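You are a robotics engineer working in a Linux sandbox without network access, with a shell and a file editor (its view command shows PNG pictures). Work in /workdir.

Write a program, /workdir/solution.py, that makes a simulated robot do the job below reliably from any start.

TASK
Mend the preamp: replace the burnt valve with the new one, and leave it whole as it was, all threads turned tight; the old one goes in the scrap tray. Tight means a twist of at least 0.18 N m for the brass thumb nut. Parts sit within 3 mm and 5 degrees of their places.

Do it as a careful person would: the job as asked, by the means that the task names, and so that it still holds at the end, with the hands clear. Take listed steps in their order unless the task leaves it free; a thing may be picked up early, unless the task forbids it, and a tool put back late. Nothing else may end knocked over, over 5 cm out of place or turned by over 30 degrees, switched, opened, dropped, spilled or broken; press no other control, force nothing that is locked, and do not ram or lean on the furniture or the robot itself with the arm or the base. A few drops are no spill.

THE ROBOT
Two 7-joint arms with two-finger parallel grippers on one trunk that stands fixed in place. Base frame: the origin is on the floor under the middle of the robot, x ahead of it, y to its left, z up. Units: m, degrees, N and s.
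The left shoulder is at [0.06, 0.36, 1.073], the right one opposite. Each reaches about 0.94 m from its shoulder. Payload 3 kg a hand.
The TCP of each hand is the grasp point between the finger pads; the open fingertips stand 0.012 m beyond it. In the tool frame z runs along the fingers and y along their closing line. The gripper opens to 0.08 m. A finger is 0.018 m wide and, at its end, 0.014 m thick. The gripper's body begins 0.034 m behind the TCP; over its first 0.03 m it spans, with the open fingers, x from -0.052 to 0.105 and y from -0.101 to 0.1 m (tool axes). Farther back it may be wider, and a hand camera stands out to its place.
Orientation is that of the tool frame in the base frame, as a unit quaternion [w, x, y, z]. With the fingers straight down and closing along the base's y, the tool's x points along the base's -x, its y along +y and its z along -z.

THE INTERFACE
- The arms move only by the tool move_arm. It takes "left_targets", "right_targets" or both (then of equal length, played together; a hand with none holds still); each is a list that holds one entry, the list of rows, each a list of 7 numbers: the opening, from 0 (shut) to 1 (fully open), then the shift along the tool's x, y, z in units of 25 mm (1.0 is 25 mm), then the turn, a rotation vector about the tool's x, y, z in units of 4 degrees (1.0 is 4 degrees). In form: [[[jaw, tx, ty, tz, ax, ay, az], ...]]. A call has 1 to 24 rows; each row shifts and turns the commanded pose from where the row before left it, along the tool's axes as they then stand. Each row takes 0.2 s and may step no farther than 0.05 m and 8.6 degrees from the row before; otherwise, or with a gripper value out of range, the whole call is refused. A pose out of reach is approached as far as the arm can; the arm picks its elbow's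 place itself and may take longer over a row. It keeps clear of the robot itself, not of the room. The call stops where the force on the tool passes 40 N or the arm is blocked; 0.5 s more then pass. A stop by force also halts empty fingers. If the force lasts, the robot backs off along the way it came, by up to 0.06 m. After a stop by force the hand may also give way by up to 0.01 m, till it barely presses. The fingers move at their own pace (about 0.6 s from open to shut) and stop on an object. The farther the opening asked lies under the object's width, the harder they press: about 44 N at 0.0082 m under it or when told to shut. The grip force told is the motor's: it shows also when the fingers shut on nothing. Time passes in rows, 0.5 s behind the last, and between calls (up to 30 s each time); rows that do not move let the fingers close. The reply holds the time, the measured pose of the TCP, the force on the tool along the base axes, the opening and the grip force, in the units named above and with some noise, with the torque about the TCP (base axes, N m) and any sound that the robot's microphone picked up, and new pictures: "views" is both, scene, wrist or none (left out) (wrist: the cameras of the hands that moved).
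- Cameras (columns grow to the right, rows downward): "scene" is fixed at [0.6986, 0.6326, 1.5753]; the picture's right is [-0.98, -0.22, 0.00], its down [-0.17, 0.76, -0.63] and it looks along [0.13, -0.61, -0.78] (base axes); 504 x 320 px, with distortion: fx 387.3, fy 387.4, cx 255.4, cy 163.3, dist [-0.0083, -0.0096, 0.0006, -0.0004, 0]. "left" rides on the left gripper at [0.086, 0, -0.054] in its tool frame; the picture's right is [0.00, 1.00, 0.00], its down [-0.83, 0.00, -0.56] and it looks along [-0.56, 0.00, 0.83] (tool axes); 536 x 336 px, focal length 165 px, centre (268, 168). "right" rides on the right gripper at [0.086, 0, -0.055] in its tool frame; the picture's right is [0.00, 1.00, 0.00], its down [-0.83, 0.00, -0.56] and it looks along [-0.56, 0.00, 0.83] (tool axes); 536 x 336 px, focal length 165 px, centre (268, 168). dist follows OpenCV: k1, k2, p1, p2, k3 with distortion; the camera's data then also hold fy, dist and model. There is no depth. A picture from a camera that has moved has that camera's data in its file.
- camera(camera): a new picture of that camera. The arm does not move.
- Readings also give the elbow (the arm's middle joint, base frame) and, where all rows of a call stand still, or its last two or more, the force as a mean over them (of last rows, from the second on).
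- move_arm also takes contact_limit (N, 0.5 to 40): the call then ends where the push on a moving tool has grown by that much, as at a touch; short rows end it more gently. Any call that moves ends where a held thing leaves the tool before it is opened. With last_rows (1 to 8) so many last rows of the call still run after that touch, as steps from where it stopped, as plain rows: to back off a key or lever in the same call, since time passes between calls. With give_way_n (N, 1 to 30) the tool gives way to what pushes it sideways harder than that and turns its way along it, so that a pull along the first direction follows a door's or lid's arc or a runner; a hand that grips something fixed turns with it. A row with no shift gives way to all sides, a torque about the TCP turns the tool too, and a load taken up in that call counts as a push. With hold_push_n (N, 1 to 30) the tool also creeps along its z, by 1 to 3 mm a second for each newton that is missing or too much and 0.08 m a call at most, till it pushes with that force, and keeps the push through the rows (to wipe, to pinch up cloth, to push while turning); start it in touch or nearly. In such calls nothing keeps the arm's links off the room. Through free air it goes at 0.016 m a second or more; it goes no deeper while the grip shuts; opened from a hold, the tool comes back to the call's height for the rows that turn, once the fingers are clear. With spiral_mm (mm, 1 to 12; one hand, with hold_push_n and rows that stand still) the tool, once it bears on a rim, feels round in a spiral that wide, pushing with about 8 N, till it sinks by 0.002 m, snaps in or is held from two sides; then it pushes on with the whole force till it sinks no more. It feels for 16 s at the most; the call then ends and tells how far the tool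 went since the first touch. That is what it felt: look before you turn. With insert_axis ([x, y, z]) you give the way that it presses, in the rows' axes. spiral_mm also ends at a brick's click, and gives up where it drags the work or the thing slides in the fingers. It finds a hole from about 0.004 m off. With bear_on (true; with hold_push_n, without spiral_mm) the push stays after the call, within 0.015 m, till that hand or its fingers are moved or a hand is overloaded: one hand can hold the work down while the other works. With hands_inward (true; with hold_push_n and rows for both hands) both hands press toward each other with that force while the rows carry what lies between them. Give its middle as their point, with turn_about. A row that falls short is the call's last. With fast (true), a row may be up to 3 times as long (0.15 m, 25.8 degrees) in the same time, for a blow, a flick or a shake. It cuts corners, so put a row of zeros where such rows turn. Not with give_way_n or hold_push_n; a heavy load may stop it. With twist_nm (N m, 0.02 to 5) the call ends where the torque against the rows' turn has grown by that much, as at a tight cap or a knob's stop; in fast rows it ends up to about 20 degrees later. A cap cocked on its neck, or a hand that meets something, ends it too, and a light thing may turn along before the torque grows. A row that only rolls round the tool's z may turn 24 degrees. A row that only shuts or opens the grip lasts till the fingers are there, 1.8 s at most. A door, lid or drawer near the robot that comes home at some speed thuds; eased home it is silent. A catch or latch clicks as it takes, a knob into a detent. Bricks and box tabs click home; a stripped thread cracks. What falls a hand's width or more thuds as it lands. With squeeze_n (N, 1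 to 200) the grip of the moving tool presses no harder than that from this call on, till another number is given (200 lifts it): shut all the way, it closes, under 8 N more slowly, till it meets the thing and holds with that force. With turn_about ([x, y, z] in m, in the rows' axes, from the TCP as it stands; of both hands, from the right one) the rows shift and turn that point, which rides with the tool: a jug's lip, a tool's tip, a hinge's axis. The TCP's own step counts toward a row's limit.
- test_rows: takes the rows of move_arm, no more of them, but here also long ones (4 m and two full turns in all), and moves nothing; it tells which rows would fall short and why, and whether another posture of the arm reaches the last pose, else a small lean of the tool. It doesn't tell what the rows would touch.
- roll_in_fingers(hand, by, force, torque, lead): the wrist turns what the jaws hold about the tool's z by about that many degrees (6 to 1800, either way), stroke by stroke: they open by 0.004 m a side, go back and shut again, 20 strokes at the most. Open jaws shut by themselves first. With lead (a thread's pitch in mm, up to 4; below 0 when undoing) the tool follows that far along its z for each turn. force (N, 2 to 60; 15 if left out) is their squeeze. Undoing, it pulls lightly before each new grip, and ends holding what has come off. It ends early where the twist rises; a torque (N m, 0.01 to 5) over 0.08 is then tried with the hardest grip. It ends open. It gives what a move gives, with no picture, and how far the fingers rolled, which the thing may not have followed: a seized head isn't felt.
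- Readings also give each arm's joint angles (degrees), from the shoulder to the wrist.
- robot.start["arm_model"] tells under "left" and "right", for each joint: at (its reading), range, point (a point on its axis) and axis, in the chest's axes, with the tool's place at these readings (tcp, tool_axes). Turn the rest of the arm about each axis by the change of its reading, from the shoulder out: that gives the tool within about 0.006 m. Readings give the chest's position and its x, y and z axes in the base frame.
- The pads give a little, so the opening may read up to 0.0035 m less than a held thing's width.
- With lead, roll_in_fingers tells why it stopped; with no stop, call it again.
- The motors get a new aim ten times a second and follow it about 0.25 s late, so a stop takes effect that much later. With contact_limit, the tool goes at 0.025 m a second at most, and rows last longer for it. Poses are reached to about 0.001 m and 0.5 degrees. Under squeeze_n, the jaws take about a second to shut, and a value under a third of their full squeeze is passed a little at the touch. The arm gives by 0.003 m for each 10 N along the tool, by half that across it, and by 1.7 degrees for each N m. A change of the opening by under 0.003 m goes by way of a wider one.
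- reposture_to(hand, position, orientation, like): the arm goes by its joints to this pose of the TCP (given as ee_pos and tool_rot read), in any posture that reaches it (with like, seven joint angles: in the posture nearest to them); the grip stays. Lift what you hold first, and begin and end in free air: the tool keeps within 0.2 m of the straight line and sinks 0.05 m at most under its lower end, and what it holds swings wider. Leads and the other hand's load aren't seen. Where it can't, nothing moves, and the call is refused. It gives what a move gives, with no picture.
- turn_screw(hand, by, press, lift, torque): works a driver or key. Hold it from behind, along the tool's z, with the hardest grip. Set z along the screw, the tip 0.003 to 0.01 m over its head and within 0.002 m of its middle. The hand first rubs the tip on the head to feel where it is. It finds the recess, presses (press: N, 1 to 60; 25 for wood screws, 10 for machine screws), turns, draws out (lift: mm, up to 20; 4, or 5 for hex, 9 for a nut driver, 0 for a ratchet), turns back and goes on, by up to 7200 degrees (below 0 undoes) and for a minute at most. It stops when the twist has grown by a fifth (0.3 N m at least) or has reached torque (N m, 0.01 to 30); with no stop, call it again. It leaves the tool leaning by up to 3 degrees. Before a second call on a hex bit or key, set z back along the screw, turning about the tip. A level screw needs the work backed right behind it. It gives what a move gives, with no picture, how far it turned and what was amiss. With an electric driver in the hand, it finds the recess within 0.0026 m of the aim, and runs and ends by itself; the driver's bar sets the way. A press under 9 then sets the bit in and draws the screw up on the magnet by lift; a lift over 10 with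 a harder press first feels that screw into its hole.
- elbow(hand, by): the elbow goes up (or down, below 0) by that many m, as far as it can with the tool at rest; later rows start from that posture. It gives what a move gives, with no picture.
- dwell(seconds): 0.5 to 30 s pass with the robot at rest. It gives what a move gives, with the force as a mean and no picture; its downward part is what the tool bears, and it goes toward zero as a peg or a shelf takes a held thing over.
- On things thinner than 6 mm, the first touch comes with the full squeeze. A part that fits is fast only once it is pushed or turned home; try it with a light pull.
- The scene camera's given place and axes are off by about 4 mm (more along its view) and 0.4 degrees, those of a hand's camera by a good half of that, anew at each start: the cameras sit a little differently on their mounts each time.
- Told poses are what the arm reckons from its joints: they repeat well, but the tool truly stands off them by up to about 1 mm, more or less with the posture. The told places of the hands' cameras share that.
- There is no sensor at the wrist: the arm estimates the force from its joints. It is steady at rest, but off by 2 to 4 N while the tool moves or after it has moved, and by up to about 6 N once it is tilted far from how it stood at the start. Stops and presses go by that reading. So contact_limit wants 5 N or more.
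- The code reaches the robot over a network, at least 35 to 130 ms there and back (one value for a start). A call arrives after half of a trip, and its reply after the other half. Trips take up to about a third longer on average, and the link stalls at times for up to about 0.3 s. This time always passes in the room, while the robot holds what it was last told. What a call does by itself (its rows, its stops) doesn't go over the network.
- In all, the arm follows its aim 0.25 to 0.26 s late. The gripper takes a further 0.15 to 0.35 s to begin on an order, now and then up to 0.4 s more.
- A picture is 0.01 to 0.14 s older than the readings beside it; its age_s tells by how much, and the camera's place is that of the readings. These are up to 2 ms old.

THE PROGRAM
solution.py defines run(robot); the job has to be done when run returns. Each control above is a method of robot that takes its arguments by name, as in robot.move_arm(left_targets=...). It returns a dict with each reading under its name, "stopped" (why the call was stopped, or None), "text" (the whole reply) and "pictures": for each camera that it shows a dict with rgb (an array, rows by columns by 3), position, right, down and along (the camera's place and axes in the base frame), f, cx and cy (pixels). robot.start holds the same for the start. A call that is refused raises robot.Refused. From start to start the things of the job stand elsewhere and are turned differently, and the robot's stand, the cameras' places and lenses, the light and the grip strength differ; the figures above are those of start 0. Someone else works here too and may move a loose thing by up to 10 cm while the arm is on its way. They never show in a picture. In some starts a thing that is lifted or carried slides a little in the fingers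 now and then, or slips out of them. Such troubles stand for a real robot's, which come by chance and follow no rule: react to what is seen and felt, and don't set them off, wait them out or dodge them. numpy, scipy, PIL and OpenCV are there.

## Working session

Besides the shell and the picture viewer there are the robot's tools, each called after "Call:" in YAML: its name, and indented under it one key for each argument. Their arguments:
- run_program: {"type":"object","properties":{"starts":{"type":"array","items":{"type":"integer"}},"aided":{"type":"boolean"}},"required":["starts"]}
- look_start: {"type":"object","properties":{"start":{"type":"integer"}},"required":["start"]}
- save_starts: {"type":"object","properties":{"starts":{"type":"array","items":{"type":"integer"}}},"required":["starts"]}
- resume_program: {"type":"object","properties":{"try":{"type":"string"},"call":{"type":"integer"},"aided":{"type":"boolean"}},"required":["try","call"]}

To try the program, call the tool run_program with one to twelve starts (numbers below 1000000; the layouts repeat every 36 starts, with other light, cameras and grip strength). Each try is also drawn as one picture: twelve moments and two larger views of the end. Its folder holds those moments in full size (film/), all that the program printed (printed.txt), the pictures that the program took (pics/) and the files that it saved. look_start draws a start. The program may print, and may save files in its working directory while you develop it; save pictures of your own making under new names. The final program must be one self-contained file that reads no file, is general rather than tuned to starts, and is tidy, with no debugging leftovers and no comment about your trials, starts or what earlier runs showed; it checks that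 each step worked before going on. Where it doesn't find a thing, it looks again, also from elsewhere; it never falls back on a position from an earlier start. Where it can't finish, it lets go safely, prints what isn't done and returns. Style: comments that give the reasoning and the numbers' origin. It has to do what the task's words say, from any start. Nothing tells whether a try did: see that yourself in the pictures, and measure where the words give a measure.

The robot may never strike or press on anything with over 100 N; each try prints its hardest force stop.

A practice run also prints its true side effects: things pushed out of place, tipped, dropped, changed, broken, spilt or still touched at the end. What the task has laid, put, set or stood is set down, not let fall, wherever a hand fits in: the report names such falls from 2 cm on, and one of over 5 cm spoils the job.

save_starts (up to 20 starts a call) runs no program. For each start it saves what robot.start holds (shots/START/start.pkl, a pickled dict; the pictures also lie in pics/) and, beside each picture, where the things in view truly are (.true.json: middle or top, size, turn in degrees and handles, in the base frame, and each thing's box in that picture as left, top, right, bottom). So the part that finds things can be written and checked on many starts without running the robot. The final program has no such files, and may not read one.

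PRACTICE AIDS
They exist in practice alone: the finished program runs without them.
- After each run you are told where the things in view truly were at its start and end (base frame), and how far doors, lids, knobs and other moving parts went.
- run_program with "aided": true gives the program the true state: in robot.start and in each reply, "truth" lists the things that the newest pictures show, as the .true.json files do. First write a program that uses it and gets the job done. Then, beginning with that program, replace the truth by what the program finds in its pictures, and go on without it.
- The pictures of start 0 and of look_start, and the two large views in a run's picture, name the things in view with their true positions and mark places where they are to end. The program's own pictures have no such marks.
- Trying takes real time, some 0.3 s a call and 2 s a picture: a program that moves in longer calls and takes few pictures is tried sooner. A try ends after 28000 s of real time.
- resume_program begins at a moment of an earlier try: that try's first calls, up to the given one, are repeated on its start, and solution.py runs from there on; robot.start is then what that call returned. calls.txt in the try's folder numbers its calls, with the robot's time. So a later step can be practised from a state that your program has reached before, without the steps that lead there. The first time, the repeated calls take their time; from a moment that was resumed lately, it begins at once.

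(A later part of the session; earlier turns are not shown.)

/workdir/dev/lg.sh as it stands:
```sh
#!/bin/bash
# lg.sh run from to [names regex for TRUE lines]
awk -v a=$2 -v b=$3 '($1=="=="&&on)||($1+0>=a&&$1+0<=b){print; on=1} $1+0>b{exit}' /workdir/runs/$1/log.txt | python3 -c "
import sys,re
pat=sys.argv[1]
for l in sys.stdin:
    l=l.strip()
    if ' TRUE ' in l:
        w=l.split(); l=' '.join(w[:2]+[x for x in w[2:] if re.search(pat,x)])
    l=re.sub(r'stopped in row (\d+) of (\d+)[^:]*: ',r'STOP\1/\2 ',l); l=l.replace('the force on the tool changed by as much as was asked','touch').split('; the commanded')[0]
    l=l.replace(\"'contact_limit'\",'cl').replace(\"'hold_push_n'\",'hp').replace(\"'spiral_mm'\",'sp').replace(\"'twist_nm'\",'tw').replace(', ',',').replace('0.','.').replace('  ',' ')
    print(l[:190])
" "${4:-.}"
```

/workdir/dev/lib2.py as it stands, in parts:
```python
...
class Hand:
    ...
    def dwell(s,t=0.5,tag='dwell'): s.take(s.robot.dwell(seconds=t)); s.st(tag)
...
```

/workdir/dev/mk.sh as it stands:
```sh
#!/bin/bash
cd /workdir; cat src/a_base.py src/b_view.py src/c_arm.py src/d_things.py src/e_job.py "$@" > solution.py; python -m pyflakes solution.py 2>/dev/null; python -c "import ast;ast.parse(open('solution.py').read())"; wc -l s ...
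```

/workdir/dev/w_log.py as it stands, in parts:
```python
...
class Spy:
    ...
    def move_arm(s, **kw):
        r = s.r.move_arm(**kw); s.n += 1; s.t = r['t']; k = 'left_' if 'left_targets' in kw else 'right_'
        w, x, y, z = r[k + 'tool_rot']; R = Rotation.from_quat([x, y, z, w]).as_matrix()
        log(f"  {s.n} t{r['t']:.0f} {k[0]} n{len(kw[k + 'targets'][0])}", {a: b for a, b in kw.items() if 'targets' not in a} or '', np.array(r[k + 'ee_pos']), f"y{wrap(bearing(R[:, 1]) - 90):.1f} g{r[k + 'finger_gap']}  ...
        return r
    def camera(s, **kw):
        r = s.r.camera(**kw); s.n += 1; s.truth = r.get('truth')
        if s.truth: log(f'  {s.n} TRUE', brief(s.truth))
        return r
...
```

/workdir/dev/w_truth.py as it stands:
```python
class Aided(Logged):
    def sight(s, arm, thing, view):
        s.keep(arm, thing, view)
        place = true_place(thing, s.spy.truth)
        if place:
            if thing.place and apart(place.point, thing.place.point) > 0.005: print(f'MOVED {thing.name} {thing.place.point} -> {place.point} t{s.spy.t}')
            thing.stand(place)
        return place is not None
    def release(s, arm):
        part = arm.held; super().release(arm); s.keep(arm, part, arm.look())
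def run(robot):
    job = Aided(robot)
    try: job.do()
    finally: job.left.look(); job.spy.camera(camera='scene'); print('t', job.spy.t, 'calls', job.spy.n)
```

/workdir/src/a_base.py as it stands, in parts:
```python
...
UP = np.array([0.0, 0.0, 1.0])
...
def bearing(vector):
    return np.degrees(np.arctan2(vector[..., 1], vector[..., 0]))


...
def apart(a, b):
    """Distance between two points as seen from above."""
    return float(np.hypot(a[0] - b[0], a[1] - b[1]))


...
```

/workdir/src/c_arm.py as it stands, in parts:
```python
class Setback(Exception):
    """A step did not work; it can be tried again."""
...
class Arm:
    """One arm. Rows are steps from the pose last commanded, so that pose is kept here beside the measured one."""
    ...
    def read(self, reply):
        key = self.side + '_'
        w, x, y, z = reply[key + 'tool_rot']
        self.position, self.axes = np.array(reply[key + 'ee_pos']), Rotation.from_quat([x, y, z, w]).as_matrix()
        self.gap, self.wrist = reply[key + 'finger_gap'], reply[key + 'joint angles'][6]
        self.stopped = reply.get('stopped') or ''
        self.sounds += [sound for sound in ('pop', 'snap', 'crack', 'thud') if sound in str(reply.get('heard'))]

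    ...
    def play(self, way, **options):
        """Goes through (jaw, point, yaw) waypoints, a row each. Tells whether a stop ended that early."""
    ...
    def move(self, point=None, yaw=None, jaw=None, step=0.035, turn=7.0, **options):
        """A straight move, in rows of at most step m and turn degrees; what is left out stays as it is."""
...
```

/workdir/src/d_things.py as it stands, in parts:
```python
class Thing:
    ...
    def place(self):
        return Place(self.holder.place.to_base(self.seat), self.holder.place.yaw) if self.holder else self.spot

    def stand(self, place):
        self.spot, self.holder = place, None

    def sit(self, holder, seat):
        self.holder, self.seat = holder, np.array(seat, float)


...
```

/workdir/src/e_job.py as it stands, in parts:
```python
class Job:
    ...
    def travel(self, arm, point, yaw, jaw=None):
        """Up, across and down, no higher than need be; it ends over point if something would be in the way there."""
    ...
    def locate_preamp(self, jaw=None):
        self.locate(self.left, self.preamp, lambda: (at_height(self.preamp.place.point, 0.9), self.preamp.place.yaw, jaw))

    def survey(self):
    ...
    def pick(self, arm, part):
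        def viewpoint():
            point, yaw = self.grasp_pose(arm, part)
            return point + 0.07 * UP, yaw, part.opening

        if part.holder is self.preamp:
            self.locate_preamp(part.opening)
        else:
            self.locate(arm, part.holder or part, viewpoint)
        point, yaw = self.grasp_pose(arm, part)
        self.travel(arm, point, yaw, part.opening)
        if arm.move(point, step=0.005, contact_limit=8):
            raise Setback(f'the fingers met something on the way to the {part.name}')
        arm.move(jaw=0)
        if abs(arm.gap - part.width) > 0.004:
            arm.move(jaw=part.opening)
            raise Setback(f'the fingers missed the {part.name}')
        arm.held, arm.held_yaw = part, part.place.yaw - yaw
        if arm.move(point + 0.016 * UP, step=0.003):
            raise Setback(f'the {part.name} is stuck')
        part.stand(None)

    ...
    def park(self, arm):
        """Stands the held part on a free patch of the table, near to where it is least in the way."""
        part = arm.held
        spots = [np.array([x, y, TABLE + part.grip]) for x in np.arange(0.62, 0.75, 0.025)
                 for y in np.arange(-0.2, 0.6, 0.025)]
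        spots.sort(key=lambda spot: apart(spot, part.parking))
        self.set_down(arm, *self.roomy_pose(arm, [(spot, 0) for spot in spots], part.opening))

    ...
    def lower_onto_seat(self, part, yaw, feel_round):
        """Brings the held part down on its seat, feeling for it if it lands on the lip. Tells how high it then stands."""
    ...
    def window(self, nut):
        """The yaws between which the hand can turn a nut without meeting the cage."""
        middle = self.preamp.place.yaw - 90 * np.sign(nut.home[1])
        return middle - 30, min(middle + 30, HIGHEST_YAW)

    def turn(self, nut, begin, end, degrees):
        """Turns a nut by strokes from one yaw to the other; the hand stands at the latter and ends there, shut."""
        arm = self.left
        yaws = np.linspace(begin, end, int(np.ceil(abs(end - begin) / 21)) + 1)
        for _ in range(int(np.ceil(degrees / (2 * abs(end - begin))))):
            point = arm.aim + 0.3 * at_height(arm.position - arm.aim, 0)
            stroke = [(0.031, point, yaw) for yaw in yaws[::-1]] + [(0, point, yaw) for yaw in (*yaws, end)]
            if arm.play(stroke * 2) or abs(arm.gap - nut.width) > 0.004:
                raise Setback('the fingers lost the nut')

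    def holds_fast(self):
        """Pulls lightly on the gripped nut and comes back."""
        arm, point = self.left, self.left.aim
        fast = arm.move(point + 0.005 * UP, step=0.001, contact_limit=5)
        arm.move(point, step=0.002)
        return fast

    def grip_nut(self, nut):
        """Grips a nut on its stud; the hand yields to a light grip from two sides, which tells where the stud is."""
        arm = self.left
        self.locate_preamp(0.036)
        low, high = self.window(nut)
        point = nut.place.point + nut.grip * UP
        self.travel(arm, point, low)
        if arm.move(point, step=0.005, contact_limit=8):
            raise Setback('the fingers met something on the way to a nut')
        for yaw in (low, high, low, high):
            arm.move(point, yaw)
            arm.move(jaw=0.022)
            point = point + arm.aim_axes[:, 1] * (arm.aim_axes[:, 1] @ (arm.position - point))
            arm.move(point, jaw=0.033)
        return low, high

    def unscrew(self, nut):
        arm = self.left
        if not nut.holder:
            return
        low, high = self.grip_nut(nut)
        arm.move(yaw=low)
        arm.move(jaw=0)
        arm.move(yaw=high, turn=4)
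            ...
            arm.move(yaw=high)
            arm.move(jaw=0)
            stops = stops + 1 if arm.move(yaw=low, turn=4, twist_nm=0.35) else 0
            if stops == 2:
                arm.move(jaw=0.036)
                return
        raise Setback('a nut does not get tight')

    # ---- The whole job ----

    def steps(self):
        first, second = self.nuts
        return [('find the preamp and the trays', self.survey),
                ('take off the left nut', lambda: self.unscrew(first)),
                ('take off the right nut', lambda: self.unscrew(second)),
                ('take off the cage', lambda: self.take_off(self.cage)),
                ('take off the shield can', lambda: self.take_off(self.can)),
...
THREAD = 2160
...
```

```bash
cd /workdir && sed -i "s/.replace('0.','.').replace('  ',' ')/.replace('  ',' '); l=re.sub(r'(?<![0-9])0\\\\.','.',l); l=re.sub(r'stopped in row (\\\\d+) .(left|right) hand.: ',r'STOP\\\\1 ',l)/" dev/lg.sh; k=$(grep "== screw on the right" runs/021_start22/log.txt | awk '{print $7}'); grep "^==" runs/021_start22/log.txt | tail -4; dev/lg.sh 021_start22 $k $((k+200)) 'nut' | awk '!/ n18 / || ++c%5==0' | sed -e 's/thumbnut/N/g'
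```

```text
== screw on the left nut 219 516.0
== screw on the right nut 275 702.1
== clear the hands 334 887.5
== recover
275 t702 l n1 [.8077 .1962 .8036] y-105.0 g.036 F[.9,1.6,-.7] Tz.07
== screw on the right nut 275 702.1
276 t703 l n1 [.8071 .1961 .835 ] y-105.0 g.036 F[.5,1.6,-.8] Tz.15
277 t707 l n16 [.6181 .374 .8346] y.5 g.0502 F[1.3,1.6,.3] Tz.07
278 t708 l n1 [.6186 .3735 .8078] y.3 g.0502 F[-1.3,2.5,1.2] Tz.08
279 TRUE N[.807,.195,.787]y-83.0t0 N[.608,.358,.728]y-156.0t0
280 t708 l n1 [.6063 .3569 .8081] y.3 g.0502 F[-1.7,2.8,-.1] Tz.08
281 TRUE N[.807,.195,.787]y-83.0t0 N[.573,.307,.728]y-154.0t0
282 t710 l n2 [.5721 .3062 .8079] y.5 g.0502 F[.0,1.8,1.1] Tz-.01
283 TRUE N[.807,.195,.787]y-83.0t0 N[.573,.307,.728]y-154.0t0
284 t710 l n2 [.5718 .305 .7678] y.3 g.0502 F[.0,.0,1.5] Tz.03
285 t712 l n6 {cl: 8} [.5719 .3051 .7381] y.3 g.0502 F[.5,1.5,-1.9] Tz.1
286 t714 l n1 [.5719 .3052 .7382] y.3 g.0235 F[.2,1.7,-1.8] Tz.08
287 t716 l n6 [.5722 .3051 .7538] y.3 g.0235 F[-1.6,1.0,.2] Tz.01
288 t717 l n4 [.5713 .3055 .8785] y.3 g.0235 F[1.0,2.3,-.7] Tz.09
289 t719 l n8 [.7871 .1338 .9008] y-20.6 g.0235 F[-.2,1.2,1.1] Tz-.08
290 TRUE N[.807,.195,.787]y-83.0t0 N[.788,.131,.89]y-178.0t0
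292 t727 l n13 {cl: 8} [.7593 .0757 .8154] y100.6 g.0235 F[-.6,.9,.3] Tz-.05
293 t728 l n10 {cl: 5} [.7596 .0749 .8105] y100.4 g.0235 F[.6,2.7,1.1] Tz-.07 STOP5 touch
294 t738 l n2 {hp: 5,sp: 4.5} [.7622 .071 .8034] y96.2 g.0235 F[.9,.5,1.8] Tz.16 STOP2 it sank and bears again,or is held from two sides
295 t741 l n10 [.7607 .0714 .8031] y40.2 g.0235 F[-7.0,4.9,1.5] Tz.0
296 t742 l n5 {cl: 5} [.7607 .0714 .8031] y40.2 g.0235 F[-4.7,3.7,1.3] Tz.05 STOP2 touch
297 t743 l n1 [.7607 .0714 .8031] y40.2 g.0235 F[-5.0,3.3,1.0] Tz.05
301 t769 l n18 [.7608 .0721 .803 ] y40.0 g.0247 F[-1.6,6.2,2.1] Tz.02
306 t803 l n18 [.7598 .0723 .803 ] y39.9 g.0235 F[.4,.8,1.5] Tz.2
311 t836 l n18 [.7597 .0725 .8029] y40.1 g.0247 F[-.2,1.1,.8] Tz.12
314 t850 l n1 [.7597 .0726 .8031] y39.9 g.0315 F[1.4,1.6,.9] Tz.08
315 t853 l n9 [.7594 .0722 .8032] y100.1 g.0315 F[-.4,2.0,.4] Tz.1
316 t854 l n1 [.7598 .0726 .8033] y100.1 g.0231 F[-.1,2.2,1.0] Tz.1
317 t857 l n15 {tw: .35} [.7598 .0727 .8032] y40.1 g.0231 F[-.8,1.2,1.8] Tz.0
318 t858 l n1 [.7598 .0727 .8031] y40.1 g.0311 F[-.7,1.2,1.4] Tz.01
319 t861 l n9 [.7597 .0726 .8033] y100.0 g.0311 F[-.8,.7,-.4] Tz.05
320 t862 l n1 [.7598 .0724 .8032] y100.0 g.0247 F[-1.6,.7,.2] Tz.08
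321 t866 l n15 {tw: .35} [.7596 .0726 .8031] y40.0 g.0247 F[-.5,2.5,-.3] Tz.05
322 t867 l n1 [.7597 .0725 .8031] y40.0 g.0306 F[-.4,2.7,-.7] Tz.05
323 t869 l n9 [.7596 .0722 .8033] y100.4 g.0306 F[-1.8,1.7,-.2] Tz.07
324 t870 l n1 [.7598 .0725 .8034] y100.3 g.0245 F[-1.2,1.7,.9] Tz.06
325 t874 l n15 {tw: .35} [.7597 .0726 .8033] y39.9 g.0245 F[-.4,2.2,1.3] Tz.03
326 t875 l n1 [.7597 .0726 .8033] y39.9 g.0315 F[-.5,2.1,1.3] Tz.1
327 t877 l n9 [.7595 .0729 .8038] y100.2 g.0315 F[-.6,1.0,-.1] Tz.0
328 t879 l n1 [.7597 .0729 .8026] y100.2 g.0231 F[2.2,3.4,.2] Tz.03
329 t881 l n15 {tw: .35} [.7599 .0728 .8027] y69.4 g.0231 F[-1.5,1.7,.2] Tz-.13 STOP9 the torque grew by the amount asked
330 t882 l n1 [.7599 .0727 .8027] y69.9 g.0311 F[-2.6,1.8,.7] Tz-.01
331 t884 l n5 [.7602 .0726 .8023] y100.3 g.0311 F[-.4,3.8,.4] Tz-.01
332 t885 l n1 [.7597 .0726 .8023] y100.6 g.0245 F[-3.2,4.1,1.1] Tz.1
333 t886 l n15 {tw: .35} [.7597 .0727 .8023] y99.5 g.0245 F[-1.4,1.4,.6] Tz.11 STOP2 the torque grew by the amount asked
334 t888 l n1 [.7597 .0727 .8024] y99.7 g.0366 F[-1.4,1.7,.5] Tz.03
== clear the hands 334 887.5
== recover
335 TRUE N[.806,.195,.787]y-83.0t0 N[.759,.071,.787]y-89.0t0
336 t889 l n3 [.7594 .073 .8786] y99.7 g.0366 F[-.4,1.5,-.7] Tz-.01
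337 t892 l n15 [.578 .4192 .9994] y-.0 g.0366 F[.5,3.6,.4] Tz.01
338 TRUE N[.806,.195,.787]y-83.0t0 N[.759,.071,.787]y-89.0t0
339 TRUE N[.806,.195,.787]y-83.0t0 N[.759,.071,.787]y-89.0t0
```

```bash
cd /workdir && k=$(grep "== take off the cage" runs/021_start33/log.txt | awk '{print $6}'); dev/lg.sh 021_start33 $((k+4)) $((k+10)) 'cage|can' | sed -e 's/ Tz[-.0-9]*//'; k=$(grep "== screw on the right" runs/021_start14/log.txt | awk '{print $7}'); dev/lg.sh 021_start14 $((k+3)) $((k+24)) 'nut' | sed -e 's/ Tz[-.0-9]*//;s/thumbnut/N/g'; grep -h "left the\|slip\|leaves" runs/021_*/log.txt | cut -c1-250
```

```text
135 t449 l n1 [.7412 .0982 .8788] y14.4 g.0799 F[-1.2,.6,-.1]
136 t452 l n12 {cl: 8} [.7408 .0982 .821 ] y14.5 g.0799 F[.3,.7,.6]
137 t454 l n1 [.7408 .0981 .8211] y14.4 g.0536 F[-.6,.6,1.7]
138 t456 l n6 [.7412 .0982 .8364] y14.4 g.0536 F[.4,-.3,-3.8]
139 t457 l n2 [.7414 .0983 .8966] y14.4 g.0551 F[-.9,-.3,-2.5]
140 t458 l n4 [.6871 .1002 .8985] y7.9 g.0 F[1.4,.1,-1.7] STOP4 the held thing left the tool
== recover
141 TRUE valvecage[.741,.096,.811]y-77.0t0 shielcan[.741,.097,.807]y-76.0t0
314 t871 l n2 [.6201 .3763 .8077] y-.3 g.0504 F[-1.2,-.8,-.6]
315 TRUE N[.74,.173,.787]y-54.0t0 N[.62,.375,.728]y-67.0t0
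316 t872 l n2 [.6217 .3757 .768 ] y-.3 g.0504 F[1.0,-.5,-.9]
317 t874 l n6 {cl: 8} [.6215 .3756 .7374] y-.3 g.0504 F[.4,-1.5,.0]
318 t876 l n1 [.6215 .3756 .7376] y-.3 g.0234 F[.2,-1.2,.6]
319 t878 l n6 [.6211 .3756 .7536] y-.3 g.0234 F[.2,.2,-2.7]
320 t879 l n4 [.6208 .3756 .8782] y-.3 g.0 F[2.6,-2.6,-.8]
== recover
321 TRUE N[.74,.173,.787]y-54.0t0 N[.619,.375,.728]y-67.0t0
322 t880 l n1 [.6209 .3756 .8785] y-.3 g.008 F[-.3,-1.0,-1.7]
323 t881 l n3 [.6216 .3768 .8073] y-.3 g.0495 F[1.0,-.5,.5]
324 TRUE N[.74,.173,.787]y-54.0t0 N[.619,.375,.728]y-67.0t0
325 t882 l n2 [.6203 .3753 .7674] y-.3 g.0495 F[-.1,.3,1.2]
326 t884 l n6 {cl: 8} [.6205 .3751 .737 ] y-.3 g.0495 F[2.3,-2.6,.7]
327 t886 l n1 [.62  .3754 .7373] y-.3 g.0234 F[.8,-2.0,.8]
328 t887 l n6 [.6199 .3754 .7534] y-.3 g.0234 F[1.2,-1.0,.7]
329 t889 l n4 [.6198 .3757 .8784] y-.3 g.0234 F[.5,-.4,-1.6]
330 t891 l n9 [.7643 .1122 .8999] y18.8 g.0234 F[.1,-1.9,-.5]
331 TRUE N[.74,.173,.787]y-54.0t0 N[.763,.111,.891]y-49.0t0
332 t894 l n13 [.7763 .0494 .8797] y104.5 g.0234 F[.6,.5,-1.9]
333 t896 l n2 [.7765 .0488 .8315] y104.5 g.0234 F[.7,.1,-.5]
334 t897 l n4 {cl: 8} [.7762 .0487 .8149] y104.5 g.0234 F[.1,-1.3,.3]
335 t899 l n10 {cl: 5} [.7769 .0488 .8062] y104.5 g.0234 F[.1,-2.2,1.3] STOP7 touch
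  140 t458 l n4  [0.6871 0.1002 0.8985] y7.9 g0.0 F[1.4, 0.1, -1.7] Tz0.09 stopped in row 4 (left hand): the held thing left the tool; the commanded pose is now the measured one 
```

```bash
cd /workdir && for r in 3 18 14 17; do echo "## $r"; awk '/== screw on/{on=1} on' runs/021_start$r/log.txt | grep "==\|twist.*torque grew\|spiral\|hold_push\|TRUE" | python3 -c "
import sys,re
for l in sys.stdin:
    w=l.split()
    if 'TRUE' in l: print(w[0],[x[8:] for x in w if 'thumbnut' in x and ('.89' in x or ',0.787]' in x or ',0.88' in x)])
    else: print(re.sub(r'F\[.*?\]','',l.strip())[:135].replace('stopped in row','S').replace('(left hand):',''))
" | head -16; done
```

```text
## 3
== screw on the left nut 219 536.7
223 []
230 ['[0.764,0.128,0.891]y2.0t0']
235 t567 l n2 {'hold_push_n': 5, 'spiral_mm': 4.5} [0.7856 0.1892 0.8029] y-80.9 g0.0232  Tz-0.08 S 2  it sank
270 t716 l n15 {'twist_nm': 0.35} [0.7855 0.1894 0.8024] y-107.1 g0.0232  Tz-0.3 S 8  the torque grew by the a
274 t723 l n15 {'twist_nm': 0.35} [0.7852 0.1891 0.8023] y-111.6 g0.0232  Tz-0.25 S 10  the torque grew by the
== screw on the right nut 275 724.6
279 ['[0.785,0.189,0.787]y-90.0t0']
286 ['[0.785,0.189,0.787]y-90.0t0', '[0.766,0.128,0.889]y-178.0t0']
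290 t762 l n2 {'hold_push_n': 5, 'spiral_mm': 4.5} [0.7387 0.0652 0.803 ] y95.7 g0.0232  Tz0.13 S 2  it sank a
325 t913 l n15 {'twist_nm': 0.35} [0.7374 0.065  0.8027] y61.6 g0.0232  Tz-0.08 S 11  the torque grew by the a
329 t922 l n15 {'twist_nm': 0.35} [0.7371 0.065  0.8028] y56.5 g0.0232  Tz0.07 S 12  the torque grew by the am
== clear the hands 330 923.0
== recover
331 ['[0.784,0.189,0.787]y-90.0t0', '[0.738,0.066,0.787]y-98.0t0']
334 ['[0.784,0.189,0.787]y-90.0t0', '[0.738,0.066,0.787]y-98.0t0']
## 18
== screw on the left nut 229 561.3
233 []
240 ['[0.752,0.128,0.889]y19.0t0']
245 t593 l n2 {'hold_push_n': 5, 'spiral_mm': 4.5} [0.7548 0.1958 0.8029] y-64.3 g0.0235  Tz-0.02 S 2  it sank
280 t736 l n15 {'twist_nm': 0.35} [0.7549 0.195  0.8027] y-88.7 g0.0232  Tz-0.22 S 7  the torque grew by the a
288 t753 l n15 {'twist_nm': 0.35} [0.7546 0.1953 0.8032] y-100.7 g0.0233  Tz-0.06 S 11  the torque grew by the
292 t761 l n15 {'twist_nm': 0.35} [0.7541 0.1947 0.8033] y-101.4 g0.0233  Tz0.02 S 11  the torque grew by the 
== screw on the right nut 293 762.1
297 ['[0.754,0.194,0.787]y-77.0t0']
304 ['[0.754,0.194,0.787]y-77.0t0', '[0.752,0.127,0.89]y19.0t1']
309 t795 l n2 {'hold_push_n': 5, 'spiral_mm': 4.5} [0.7469 0.0636 0.8028] y104.5 g0.0235  Tz0.23 S 2  it sank 
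364 t995 l n12 {'twist_nm': 0.35} [0.7463 0.0627 0.8032] y79.9 g0.0232  Tz-0.18 S 8  the torque grew by the am
368 t1002 l n12 {'twist_nm': 0.35} [0.746  0.0629 0.8026] y70.4 g0.0232  Tz-0.04 S 10  the torque grew by the 
== clear the hands 369 1003.5
== recover
370 ['[0.754,0.194,0.787]y-77.0t0', '[0.746,0.062,0.787]y95.0t0']
## 14
== screw on the left nut 255 684.3
259 []
266 ['[0.763,0.111,0.89]y41.0t0']
271 t714 l n2 {'hold_push_n': 5, 'spiral_mm': 4.5} [0.7414 0.1736 0.8032] y-40.9 g0.0234  Tz-0.21 S 2  it sank
306 t857 l n15 {'twist_nm': 0.35} [0.74   0.1727 0.8031] y-79.9 g0.0234  Tz-0.15 S 12  the torque grew by the 
310 t865 l n15 {'twist_nm': 0.35} [0.7398 0.1729 0.8031] y-80.7 g0.0234  Tz0.07 S 12  the torque grew by the a
== screw on the right nut 311 865.9
315 ['[0.74,0.173,0.787]y-54.0t0']
== recover
321 ['[0.74,0.173,0.787]y-54.0t0']
324 ['[0.74,0.173,0.787]y-54.0t0']
331 ['[0.74,0.173,0.787]y-54.0t0', '[0.763,0.111,0.891]y-49.0t0']
336 t904 l n2 {'hold_push_n': 5, 'spiral_mm': 4.5} [0.7733 0.047  0.8011] y104.5 g0.0234  Tz-0.18 S 2  it sank
342 ['[0.74,0.173,0.787]y-54.0t0', '[0.762,0.11,0.89]y-48.0t0']
347 t924 l n2 {'hold_push_n': 5, 'spiral_mm': 4.5} [0.7739 0.0478 0.8011] y105.1 g0.0234  Tz-0.19 S 2  it sank
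353 ['[0.74,0.173,0.787]y-54.0t0', '[0.762,0.111,0.891]y-48.0t0']
## 17
== screw on the left nut 220 545.7
224 []
231 ['[0.759,0.12,0.891]y11.0t0']
236 t573 l n2 {'hold_push_n': 5, 'spiral_mm': 4.5} [0.771  0.187  0.8027] y-71.0 g0.0236  Tz-0.01 S 2  it sank
271 t720 l n15 {'twist_nm': 0.35} [0.77   0.1863 0.8028] y-93.5 g0.0232  Tz-0.06 S 7  the torque grew by the a
275 t726 l n15 {'twist_nm': 0.35} [0.7699 0.1861 0.8025] y-93.4 g0.0232  Tz-0.07 S 8  the torque grew by the a
== screw on the right nut 276 727.7
== recover
277 ['[0.77,0.186,0.787]y-71.0t0']
== recover
278 ['[0.77,0.186,0.787]y-71.0t0']
== recover
279 ['[0.77,0.186,0.787]y-71.0t0']
== clear the hands 279 727.7
== recover
280 ['[0.77,0.186,0.787]y-71.0t0']
```

```bash
cd /workdir && sed -n '264,276p' runs/021_start3/calls.txt | cut -c1-100; cat runs/016_start0/printed.txt | cut -c1-150 | head -30; cat > dev/x1.py <<'EOF'
def run(robot):
    spy = Spy(robot); a = Arm(spy, 'left', 0, (0,0,0)); a.jaw = 0
    def ny():
        spy.camera(camera='left'); return min((t for t in spy.truth if 'nut' in t['name']), key=lambda t: apart(t['centre'], a.position))['yaw']
    def tz():
        T = [robot.dwell(seconds=0.5)['left_torque'][2] for _ in range(4)]; return round(float(np.mean(T)), 2)
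    high, low = -81, -141; c = a.aim.copy(); print('start', ny(), round(a.yaw), a.gap, tz())
    for k in range(4):
        s = a.move(c, yaw=low, turn=4, twist_nm=0.35); print('stop', s, 'hand', round(a.yaw), 'nut', ny(), a.gap, tz(), a.sounds)
        a.move(jaw=0.031); print('  open', ny(), tz()); a.move(c, yaw=high); a.move(jaw=0); print('  shut', ny(), a.gap, tz())
    for j in range(1, 16):
        a.move(c, yaw=high - 4 * j); print(4 * j, round(bearing(a.axes[:, 1]) - 90 - high, 1), ny(), a.gap, tz(), a.sounds)
EOF
dev/mk.sh dev/w_log.py dev/x1.py
```

```text
264 703.8 s move_arm
265 705.0 s move_arm
266 708.7 s move_arm
267 710.4 s move_arm
268 712.8 s move_arm
269 714.0 s move_arm
270 716.3 s move_arm
271 717.7 s move_arm
272 719.1 s move_arm
273 720.4 s move_arm
274 723.2 s move_arm
275 724.6 s move_arm
276 725.4 s move_arm
(np.float64(0.275), np.float64(0.065))
grip t 922.4 [0.784  0.1983 0.8028] e [-0.2  0.   0. ] [ 0.1 -0.6 -0.1] F [ 0.   0.4 -0.9] T [-0.23 -0.05  0.2 ] gap 0.0314 0.0  
open (np.float64(0.191), np.float64(0.006))
go t 932.7 [0.7841 0.1984 0.8034] e [0.  0.2 0.6] [-0.  -0.3 -0.3] F [-1.6  0.9  0.9] T [-0.44 -0.13  0.02] gap 0.0314 0.1  
open (np.float64(-0.004), np.float64(0.011))
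go t 942.5 [0.7842 0.1976 0.8034] e [ 0.1 -0.6  0.6] [-0.  -0.3 -0.2] F [-1.8  0.9  0. ] T [-0.41 -0.32  0.03] gap 0.0314 0.0  
open (np.float64(0.018), np.float64(0.008))
grip t 952.8 [0.7841 0.1977 0.8033] e [ 0.  -0.5  0.5] [-0.  -0.3 -0.4] F [-1.7  1.1  0.6] T [-0.48 -0.17 -0.16] gap 0.0235 44.0  
shut (np.float64(-0.143), np.float64(0.069)) (-95.0, [0.784, 0.198, 0.787], 0)
3 (np.float64(0.075), np.float64(0.026)) -96.0 -73.17 None 0.023 [-0.64 -1.6   1.15]
6 (np.float64(0.177), np.float64(0.076)) -98.0 -76.35 None 0.0232 [-0.48  0.51  1.19]
9 (np.float64(0.24), np.float64(0.078)) -101.0 -79.13 None 0.0232 [-0.94  1.03  0.62]
12 (np.float64(0.208), np.float64(0.076)) -103.0 -81.81 None 0.0232 [-1.5  -0.87  1.76]
15 (np.float64(0.29), np.float64(0.05)) -106.0 -85.06 None 0.0232 [-1.06  0.51  1.67]
18 (np.float64(0.278), np.float64(0.041)) -109.0 -87.81 None 0.0232 [-0.56  0.3   0.83]
21 (np.float64(0.318), np.float64(0.05)) -111.0 -90.81 None 0.0232 [0.58 0.59 0.88]
24 (np.float64(0.425), np.float64(0.052)) -114.0 -93.81 None 0.0232 [-0.49 -0.16  0.22]
27 (np.float64(0.382), np.float64(0.086)) -116.0 -96.81 None 0.0233 [-1.05  1.22  1.19]
30 (np.float64(0.303), np.float64(0.041)) -117.0 -99.98 None 0.0235 [-1.44 -0.79  0.69]
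33 (np.float64(0.245), np.float64(0.063)) -118.0 -102.66 None 0.0238 [ 0.19 -0.6   1.91]
36 (np.float64(0.287), np.float64(0.017)) -119.0 -105.6 None 0.024 [-0.38  0.03  0.54]
39 (np.float64(0.263), np.float64(0.041)) -119.0 -108.96 None 0.0242 [ 0.14  0.59 -0.48]
42 (np.float64(0.313), np.float64(0.036)) -119.0 -111.92 None 0.0245 [-0.57 -0.05  0.62]
45 (np.float64(0.188), np.float64(0.015)) -120.0 -115.16 None 0.0247 [0.   0.55 0.12]
48 (np.float64(0.232), np.float64(0.047)) -120.0 -118.15 None 0.0246 [ 0.01 -1.21 -0.74]
51 (np.float64(0.188), np.float64(0.054)) -120.0 -121.08 None 0.0247 [0.73 2.71 0.38]
54 (np.float64(0.088), np.float64(0.06)) -120.0 -124.46 None 0.0246 [-0.28 -0.22  0.61]
57 (np.float64(-0.042), np.float64(0.06)) -119.0 -127.54 None 0.0245 [-0.69 -0.63  0.92]
   TRUE [('preamp', [0.808, 0.108, 0.777], -97.0, 0)]
785 solution.py
```

Call:
resume_program:
  try: "021_start3"
  call: 269
  aided: true

```text
start 3: the program ran to its end; ended at 886 s after 171 calls; force stops 0; side effects: cage nut is still touched; picture: runs/022_start3/film.png
truly, at the start (base frame, m): preamp middle [0.791, 0.095, 0.777], turned -111.0 degrees; valve cage middle [0.767, 0.126, 0.811], turned -111.0 degrees; new valve middle [0.805, 0.347, 0.75], turned -104.0 degrees; valve shield can middle [0.767, 0.126, 0.807], turned -111.0 degrees; brass thumb nut middle [0.79, 0.188, 0.787], turned -111.0 degrees; brass thumb nut middle [0.743, 0.065, 0.787], turned -111.0 degrees; scrap tray top [0.822, -0.145, 0.724], turned -91.0 degrees; scrap tray middle [0.822, -0.145, 0.734], turned -91.0 degrees; preamp level knob middle [0.685, 0.048, 0.747], turned to 83.0 degrees (shut 0.0, open 300.0)
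truly, at the end (base frame, m): preamp middle [0.787, 0.097, 0.777], turned -111.0 degrees; valve cage middle [0.763, 0.128, 0.811], turned -111.0 degrees; valve shield can middle [0.762, 0.128, 0.807], turned -111.0 degrees; brass thumb nut middle [0.785, 0.189, 0.787], turned -95.0 degrees; brass thumb nut middle [0.62, 0.375, 0.728], turned -158.0 degrees; burnt valve middle [0.822, -0.145, 0.749], turned -120.0 degrees; scrap tray top [0.822, -0.145, 0.724], turned -91.0 degrees; preamp gain knob middle [0.713, 0.133, 0.747], turned to 47.0 degrees (shut 0.0, open 300.0); preamp bass knob middle [0.697, 0.091, 0.747], turned to 65.0 degrees (shut 0.0, open 300.0); spare valve tray middle [0.805, 0.346, 0.729], turned -104.0 degrees; preamp level knob middle [0.681, 0.049, 0.747], turned to 83.0 degrees (shut 0.0, open 300.0); scrap tray middle [0.822, -0.145, 0.734], turned -91.0 degrees; preamp leaflet middle [1.16, 0.107, 0.853], turned -82.0 degrees
truly, parts that move: preamp level knob turns from 0 (shut) to 300 (open) degrees: 83 at the start, 83 to 83 on the way, 83 at the end; preamp gain knob turns from 0 (shut) to 300 (open) degrees: 47 at the start, 47 to 47 on the way, 47 at the end; preamp bass knob turns from 0 (shut) to 300 (open) degrees: 65 at the start, 65 to 65 on the way, 65 at the end
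start -59.0 -81 0.0232 -0.08
stop True hand -106 nut -82.0 0.0232 -0.08 []
  open -82.0 -0.14
  shut -82.0 0.0248 -0.12
stop True hand -111 nut -87.0 0.0232 -0.12 []
  open -87.0 -0.07
  shut -87.0 0.0245 -0.07
stop True hand -113 nut -90.0 0.0232 -0.1 []
  open -90.0 -0.19
  shut -90.0 0.0245 0.04
stop True hand -116 nut -92.0 0.0232 0.09 []
  open -92.0 0.01
  shut -92.0 0.0242 0.0
4 -3.3 -92.0 0.0245 -0.03 []
8 -7.2 -92.0 0.0248 0.06 []
12 -11.4 -93.0 0.0248 0.01 []
16 -15.3 -93.0 0.0248 -0.07 []
20 -19.5 -93.0 0.0245 -0.19 []
24 -24.0 -92.0 0.0242 -0.23 []
28 -28.0 -92.0 0.0236 -0.23 []
32 -31.6 -91.0 0.0232 -0.08 []
36 -34.9 -91.0 0.0232 0.24 []
40 -38.6 -92.0 0.0236 0.29 []
44 -42.8 -93.0 0.0239 0.25 []
48 -46.9 -94.0 0.0242 0.13 []
52 -51.1 -94.0 0.0245 0.06 []
56 -55.3 -95.0 0.0248 0.14 []
60 -59.3 -95.0 0.0248 -0.07 []
```

```bash
cd /workdir && python - <<'EOF'
t=open('src/e_job.py').read()
a=t.index("    def turn(self, nut"); b=t.index("    # ---- The whole job")
t=t[:a]+'''    def turn(self, nut, begin, end, degrees):
        """Turns a nut by strokes from one yaw to the other; the hand stands at the latter and ends there, shut."""
        arm = self.left
        yaws = np.linspace(begin, end, int(np.ceil(abs(end - begin) / 21)) + 1)
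        stroke = [(0.031, arm.aim, yaw) for yaw in yaws[::-1]] + [(0, arm.aim, yaw) for yaw in (*yaws, end)]
        for _ in range(int(np.ceil(degrees / (2 * abs(end - begin))))):
            if arm.play(stroke * 2) or abs(arm.gap - nut.width) > 0.004:
                raise Setback('the fingers lost the nut')

    def lifts_off(self):
        """Pulls lightly on the gripped nut. If it holds, the hand comes back."""
        arm, point = self.left, self.left.aim
        if not arm.move(point + 0.01 * UP, step=0.001, contact_limit=6):
            return True
        arm.move(point, step=0.002)
        return False

    def grip_nut(self, nut, undoing):
        arm = self.left
        self.locate_preamp(0.036)
        low, high = self.window(nut)
        point = nut.place.point + nut.grip * UP
        self.travel(arm, point, low if undoing else high)
        if arm.move(point, step=0.005, contact_limit=8):
            raise Setback('the fingers met something on the way to a nut')
        arm.move(jaw=0)
        return low, high

    def unscrew(self, nut):
        arm = self.left
        if not nut.holder:
            return
        low, high = self.grip_nut(nut, True)
        arm.move(yaw=high, turn=4)
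        self.turn(nut, low, high, THREAD)
        for _ in range(6):
            if self.lifts_off():
                break
            self.turn(nut, low, high, 200)
        else:
            raise Setback('a nut does not come off')
        arm.held, arm.held_yaw = nut, 0.0
        nut.stand(None)
        self.park(arm)

    def screw_on(self, nut):
        arm = self.left
        self.pick(arm, nut)
        for attempt in range(3):
            self.locate_preamp()
            low, high = self.window(nut)
            if self.lower_onto_seat(nut, high, attempt > 0) < 0.5 * nut.lip + 0.002 * attempt:
                arm.move(yaw=low, turn=6)
                if not self.lifts_off():
                    break
        else:
            raise Setback('a nut does not take its thread')
        arm.held = None
        nut.sit(self.preamp, nut.home)
        self.turn(nut, high, low, THREAD - 240)

        def stroke(twist):
            arm.move(jaw=0.031)
            arm.move(yaw=high)
            arm.move(jaw=0)
            return arm.move(yaw=low, turn=4, twist_nm=twist)

        if not any(stroke(0.35) for _ in range(int(720 / (high - low)))):
            raise Setback('a nut does not get tight')
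        for _ in range(4):
            stroke(0.55)
        arm.move(jaw=0.036)

'''+t[b:]
t=t.replace("""        if arm.move(point + 0.016 * UP, step=0.003):
            raise Setback(f'the {part.name} is stuck')
        part.stand(None)""","""        if arm.move(point + 0.02 * UP, step=0.003):
            raise Setback(f'the {part.name} is stuck')
        part.stand(None)""")
open('src/e_job.py','w').write(t)
t=open('dev/w_log.py').read()
t=t.replace("g{r[k + 'finger_gap']} F","g{r[k + 'finger_gap']}/{r[k + 'gripper_force']:.0f} F"); open('dev/w_log.py','w').write(t)
EOF
cat > dev/x2.py <<'EOF'
def run(robot):
    job = Aided(robot); job.survey(); a = job.left; nut = job.nuts[1]
    job.locate_preamp(0.036); p = nut.place.point + 0.08 * UP
    job.travel(a, p, 90)
    for y in (100, 105, 110, 115, 120, 125, 130, 80):
        a.move(p, y); r = robot.test_rows(left_targets=[[[0.45, 0, 0, 2.48, 0, 0, 0]]])
        print(y, round(bearing(a.axes[:, 1]) % 360 - 90, 1), ((a.position - p) * 1000).round(1), np.round(robot.dwell(seconds=0.5)['left_joint angles']), r['text'][:70])
    for n in job.nuts:
        job.locate_preamp(); print(job.preamp.place.point, job.preamp.place.yaw); job.unscrew(n)
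    job.locate_preamp(); print(job.preamp.place.point, job.preamp.place.yaw, job.spy.t)
EOF
dev/mk.sh dev/w_log.py dev/w_truth.py dev/x2.py
```

```text
791 solution.py
```

Call:
run_program:
  starts: [14,19,20]
  aided: true

```text
start 14: the program crashed; ended at 512 s after 140 calls; force stops 0; side effects: none; picture: runs/023_start14/film.png
truly, at the start (base frame, m): preamp middle [0.81, 0.103, 0.777], turned -70.0 degrees; valve cage middle [0.771, 0.11, 0.811], turned -70.0 degrees; new valve middle [0.799, 0.343, 0.75], turned -73.0 degrees; valve shield can middle [0.771, 0.11, 0.807], turned -70.0 degrees; brass thumb nut middle [0.749, 0.172, 0.787], turned -70.0 degrees; brass thumb nut middle [0.794, 0.048, 0.787], turned -70.0 degrees; scrap tray top [0.8, -0.131, 0.724], turned -82.0 degrees; preamp level knob middle [0.761, -0.002, 0.747], turned to 83.0 degrees (shut 0.0, open 300.0); scrap tray middle [0.8, -0.131, 0.734], turned -82.0 degrees; preamp bass knob middle [0.746, 0.04, 0.747], turned to 65.0 degrees (shut 0.0, open 300.0); spare valve tray middle [0.799, 0.343, 0.729], turned -73.0 degrees
truly, at the end (base frame, m): preamp middle [0.811, 0.102, 0.777], turned -70.0 degrees; valve cage middle [0.773, 0.11, 0.811], turned -70.0 degrees; new valve middle [0.799, 0.343, 0.75], turned -73.0 degrees; valve shield can middle [0.773, 0.109, 0.807], turned -70.0 degrees; brass thumb nut middle [0.621, 0.276, 0.728], turned 23.0 degrees; brass thumb nut middle [0.612, 0.372, 0.728], turned 154.0 degrees; scrap tray top [0.8, -0.131, 0.724], turned -82.0 degrees; spare valve tray middle [0.799, 0.343, 0.729], turned -73.0 degrees; preamp gain knob middle [0.732, 0.081, 0.747], turned to 47.0 degrees (shut 0.0, open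 300.0); preamp bass knob middle [0.747, 0.039, 0.747], turned to 65.0 degrees (shut 0.0, open 300.0); preamp level knob middle [0.763, -0.003, 0.747], turned to 83.0 degrees (shut 0.0, open 300.0)
truly, parts that move: preamp level knob turns from 0 (shut) to 300 (open) degrees: 83 at the start, 83 to 83 on the way, 83 at the end; preamp bass knob turns from 0 (shut) to 300 (open) degrees: 65 at the start, 65 to 65 on the way, 65 at the end; preamp gain knob turns from 0 (shut) to 300 (open) degrees: 47 at the start, 47 to 47 on the way, 47 at the end
100 100.3 [-0.3 -0.3  0. ] [ 29.  66. -14.  45.  14.  70. 119.] every row is in reach
105 105.1 [-0.4  0.2 -0.6] [ 37.  70. -32.  44.  32.  73. 119.] every row is in reach
110 110.0 [-0.2 -0.4  0.1] [ 44.  78. -58.  42.  57.  80. 119.] every row is in reach
115 112.8 [-1.1 -0.7 -0.3] [ 48.  90. -90.  41.  90.  90. 119.] left hand would fall short: row 1 (row 1: joint 7 at its end (1 is at 
120 113.3 [-1.8  0.6 -0.1] [ 49.  90. -90.  44.  90.  90. 119.] left hand would fall short: row 1 (row 1: joint 7 at its end (1 is at 
125 113.9 [-2.7  1.3 -0.3] [ 50.  90. -90.  45.  90.  90. 119.] left hand would fall short: row 1 (row 1: joint 7 at its end (1 is at 
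130 114.4 [-3.6  1.7 -0.2] [ 50.  90. -90.  46.  90.  90. 119.] left hand would fall short: row 1 (row 1: joint 7 at its end (1 is at 
80 64.3 [-3.2  1.7 -0.5] [ 50.  86. -82.  45.  82.  86.  69.] every row is in reach
[0.7721 0.1105 0.776 ] 20.0
[0.7731 0.1105 0.776 ] 20.0
Traceback (most recent call last):
  File "solution.py", line 790, in run
    job.locate_preamp(); print(job.preamp.place.point, job.preamp.place.yaw); job.unscrew(n)
                                                                              ~~~~~~~~~~~^^^
  File "solution.py", line 646, in unscrew
    self.park(arm)
    ~~~~~~~~~^^^^^
  File "solution.py", line 545, in park
    self.set_down(arm, *self.roomy_pose(arm, [(spot, 0) for spot in spots], part.opening))
    ~~~~~~~~~~~~~^^^^^^^^^^^^^^^^^^^^^^^^^^^^^^^^^^^^^^^^^^^^^^^^^^^^^^^^^^^^^^^^^^^^^^^^^
  File "solution.py", line 532, in set_down
    self.travel(arm, point, yaw)
    ~~~~~~~~~~~^^^^^^^^^^^^^^^^^
  File "solution.py", line 420, in travel
    if arm.move(*leg):
       ~~~~~~~~^^^^^^
  File "solution.py", line 297, in move
    return self.play([(jaw, self.aim + s * (point - self.aim), self.yaw + s * (yaw - self.yaw)) for s in shares],
           ~~~~~~~~~^^^^^^^^^^^^^^^^^^^^^^^^^^^^^^^^^^^^^^^^^^^^^^^^^^^^^^^^^^^^^^^^^^^^^^^^^^^^^^^^^^^^^^^^^^^^^
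  File "solution.py", line 286, in play
    raise Setback(f'the {part.name} slipped out of the fingers')
<run_path>.Setback: the brass thumb nut slipped out of the fingers

start 19: the program ran to its end; ended at 407 s after 128 calls; force stops 0; side effects: none; picture: runs/023_start19/film.png
truly, at the start (base frame, m): preamp middle [0.809, 0.096, 0.777], turned -83.0 degrees; valve cage middle [0.773, 0.112, 0.811], turned -83.0 degrees; new valve middle [0.825, 0.318, 0.75], turned -71.0 degrees; valve shield can middle [0.773, 0.112, 0.807], turned -83.0 degrees; brass thumb nut middle [0.765, 0.177, 0.787], turned -83.0 degrees; brass thumb nut middle [0.781, 0.046, 0.787], turned -83.0 degrees; scrap tray top [0.825, -0.185, 0.724], turned -111.0 degrees; preamp level knob middle [0.737, 0.005, 0.747], turned to 83.0 degrees (shut 0.0, open 300.0); scrap tray middle [0.825, -0.185, 0.734], turned -111.0 degrees; preamp bass knob middle [0.732, 0.049, 0.747], turned to 65.0 degrees (shut 0.0, open 300.0); preamp gain knob middle [0.726, 0.094, 0.747], turned to 47.0 degrees (shut 0.0, open 300.0)
truly, at the end (base frame, m): preamp middle [0.809, 0.096, 0.777], turned -83.0 degrees; valve cage middle [0.773, 0.113, 0.811], turned -83.0 degrees; new valve middle [0.825, 0.318, 0.75], turned -71.0 degrees; valve shield can middle [0.773, 0.112, 0.807], turned -83.0 degrees; brass thumb nut middle [0.621, 0.276, 0.728], turned 23.0 degrees; brass thumb nut middle [0.618, 0.376, 0.728], turned -86.0 degrees; scrap tray top [0.825, -0.185, 0.724], turned -111.0 degrees; preamp gain knob middle [0.726, 0.094, 0.747], turned to 47.0 degrees (shut 0.0, open 300.0); preamp bass knob middle [0.732, 0.049, 0.747], turned to 65.0 degrees (shut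 0.0, open 300.0); preamp level knob middle [0.737, 0.004, 0.747], turned to 83.0 degrees (shut 0.0, open 300.0); spare valve tray middle [0.825, 0.318, 0.729], turned -71.0 degrees; scrap tray middle [0.825, -0.185, 0.734], turned -111.0 degrees; preamp leaflet middle [1.212, 0.086, 0.853], turned -96.0 degrees
truly, parts that move: preamp level knob turns from 0 (shut) to 300 (open) degrees: 83 at the start, 83 to 83 on the way, 83 at the end; preamp bass knob turns from 0 (shut) to 300 (open) degrees: 65 at the start, 65 to 65 on the way, 65 at the end; preamp gain knob turns from 0 (shut) to 300 (open) degrees: 47 at the start, 47 to 47 on the way, 47 at the end
100 100.2 [-0.2  1.3  0.3] [ 30.  61. -12.  54.  12.  66. 119.] every row is in reach
105 105.3 [0.3 1.1 1.3] [ 38.  64. -29.  53.  28.  69. 119.] every row is in reach
110 110.4 [-0.1  0.8  0.9] [ 46.  70. -47.  52.  46.  73. 119.] every row is in reach
115 115.0 [0.  0.6 1.5] [ 53.  84. -79.  50.  78.  85. 119.] every row is in reach
120 115.5 [0.2 1.3 0.1] [ 53.  89. -88.  50.  88.  89. 119.] left hand would fall short: row 1 (row 1: joint 7 at its end (1 is at 
125 116.0 [-1.   1.5  0.4] [ 54.  89. -88.  51.  88.  89. 119.] left hand would fall short: row 1 (row 1: joint 7 at its end (1 is at 
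130 116.0 [-0.9  1.8  0.3] [ 54.  89. -88.  51.  88.  89. 119.] left hand would fall short: row 1 (row 1: joint 7 at its end (1 is at 
80 66.0 [-1.2  2.2  0.1] [ 54.  85. -80.  52.  80.  85.  69.] every row is in reach
[0.7738 0.1118 0.776 ] 7.0
[0.7738 0.1118 0.776 ] 7.0
[0.7738 0.1118 0.776 ] 7.0 406.5

start 20: the program ran to its end; ended at 468 s after 139 calls; force stops 0; side effects: none; picture: runs/023_start20/film.png
truly, at the start (base frame, m): preamp middle [0.81, 0.09, 0.777], turned -77.0 degrees; valve cage middle [0.772, 0.102, 0.811], turned -77.0 degrees; new valve middle [0.82, 0.355, 0.75], turned -92.0 degrees; valve shield can middle [0.772, 0.102, 0.807], turned -77.0 degrees; brass thumb nut middle [0.758, 0.166, 0.787], turned -77.0 degrees; brass thumb nut middle [0.787, 0.038, 0.787], turned -77.0 degrees; scrap tray top [0.795, -0.18, 0.724], turned -80.0 degrees; preamp level knob middle [0.748, -0.009, 0.747], turned to 83.0 degrees (shut 0.0, open 300.0); preamp bass knob middle [0.738, 0.035, 0.747], turned to 65.0 degrees (shut 0.0, open 300.0); preamp gain knob middle [0.728, 0.079, 0.747], turned to 47.0 degrees (shut 0.0, open 300.0); scrap tray middle [0.795, -0.18, 0.734], turned -80.0 degrees
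truly, at the end (base frame, m): preamp middle [0.81, 0.09, 0.777], turned -77.0 degrees; valve cage middle [0.773, 0.102, 0.811], turned -77.0 degrees; new valve middle [0.82, 0.355, 0.75], turned -92.0 degrees; valve shield can middle [0.772, 0.102, 0.807], turned -77.0 degrees; brass thumb nut middle [0.621, 0.276, 0.728], turned 23.0 degrees; brass thumb nut middle [0.619, 0.376, 0.728], turned -35.0 degrees; scrap tray top [0.795, -0.18, 0.724], turned -80.0 degrees; preamp gain knob middle [0.728, 0.079, 0.747], turned to 47.0 degrees (shut 0.0, open 300.0); preamp bass knob middle [0.738, 0.035, 0.747], turned to 65.0 degrees (shut 0.0, open 300.0); preamp level knob middle [0.748, -0.009, 0.747], turned to 83.0 degrees (shut 0.0, open 300.0); spare valve tray middle [0.82, 0.355, 0.729], turned -92.0 degrees; scrap tray middle [0.795, -0.18, 0.734], turned -80.0 degrees; preamp leaflet middle [1.18, 0.093, 0.853], turned -91.0 degrees
truly, parts that move: preamp level knob turns from 0 (shut) to 300 (open) degrees: 83 at the start, 83 to 83 on the way, 83 at the end; preamp bass knob turns from 0 (shut) to 300 (open) degrees: 65 at the start, 65 to 65 on the way, 65 at the end; preamp gain knob turns from 0 (shut) to 300 (open) degrees: 47 at the start, 47 to 47 on the way, 47 at the end
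100 99.9 [0.8 1.8 0.5] [ 32.  65. -17.  47.  16.  69. 118.] every row is in reach
105 105.0 [0.6 0.6 0.9] [ 39.  69. -34.  46.  34.  72. 118.] every row is in reach
110 110.0 [0.5 1.  0.6] [ 46.  77. -60.  44.  59.  79. 119.] every row is in reach
115 112.8 [-0.1  1.6  0.4] [ 50.  90. -90.  44.  90.  90. 119.] left hand would fall short: row 1 (row 1: joint 7 at its end (1 is at 
120 113.3 [-1.6  2.2  0.5] [ 50.  90. -90.  45.  90.  90. 119.] left hand would fall short: row 1 (row 1: joint 7 at its end (1 is at 
125 113.4 [-2.7  1.4  0.4] [ 51.  90. -90.  46.  90.  90. 119.] left hand would fall short: row 1 (row 1: joint 7 at its end (1 is at 
130 113.9 [-2.8  1.5  0.4] [ 52.  90. -90.  47.  90.  89. 119.] left hand would fall short: row 1 (row 1: joint 7 at its end (1 is at 
80 63.5 [-2.9  1.3  0.7] [ 51.  85. -79.  47.  79.  85.  69.] every row is in reach
[0.7733 0.1021 0.776 ] 13.0
[0.7733 0.1021 0.776 ] 13.0
[0.7733 0.1021 0.776 ] 13.0 468.0
```

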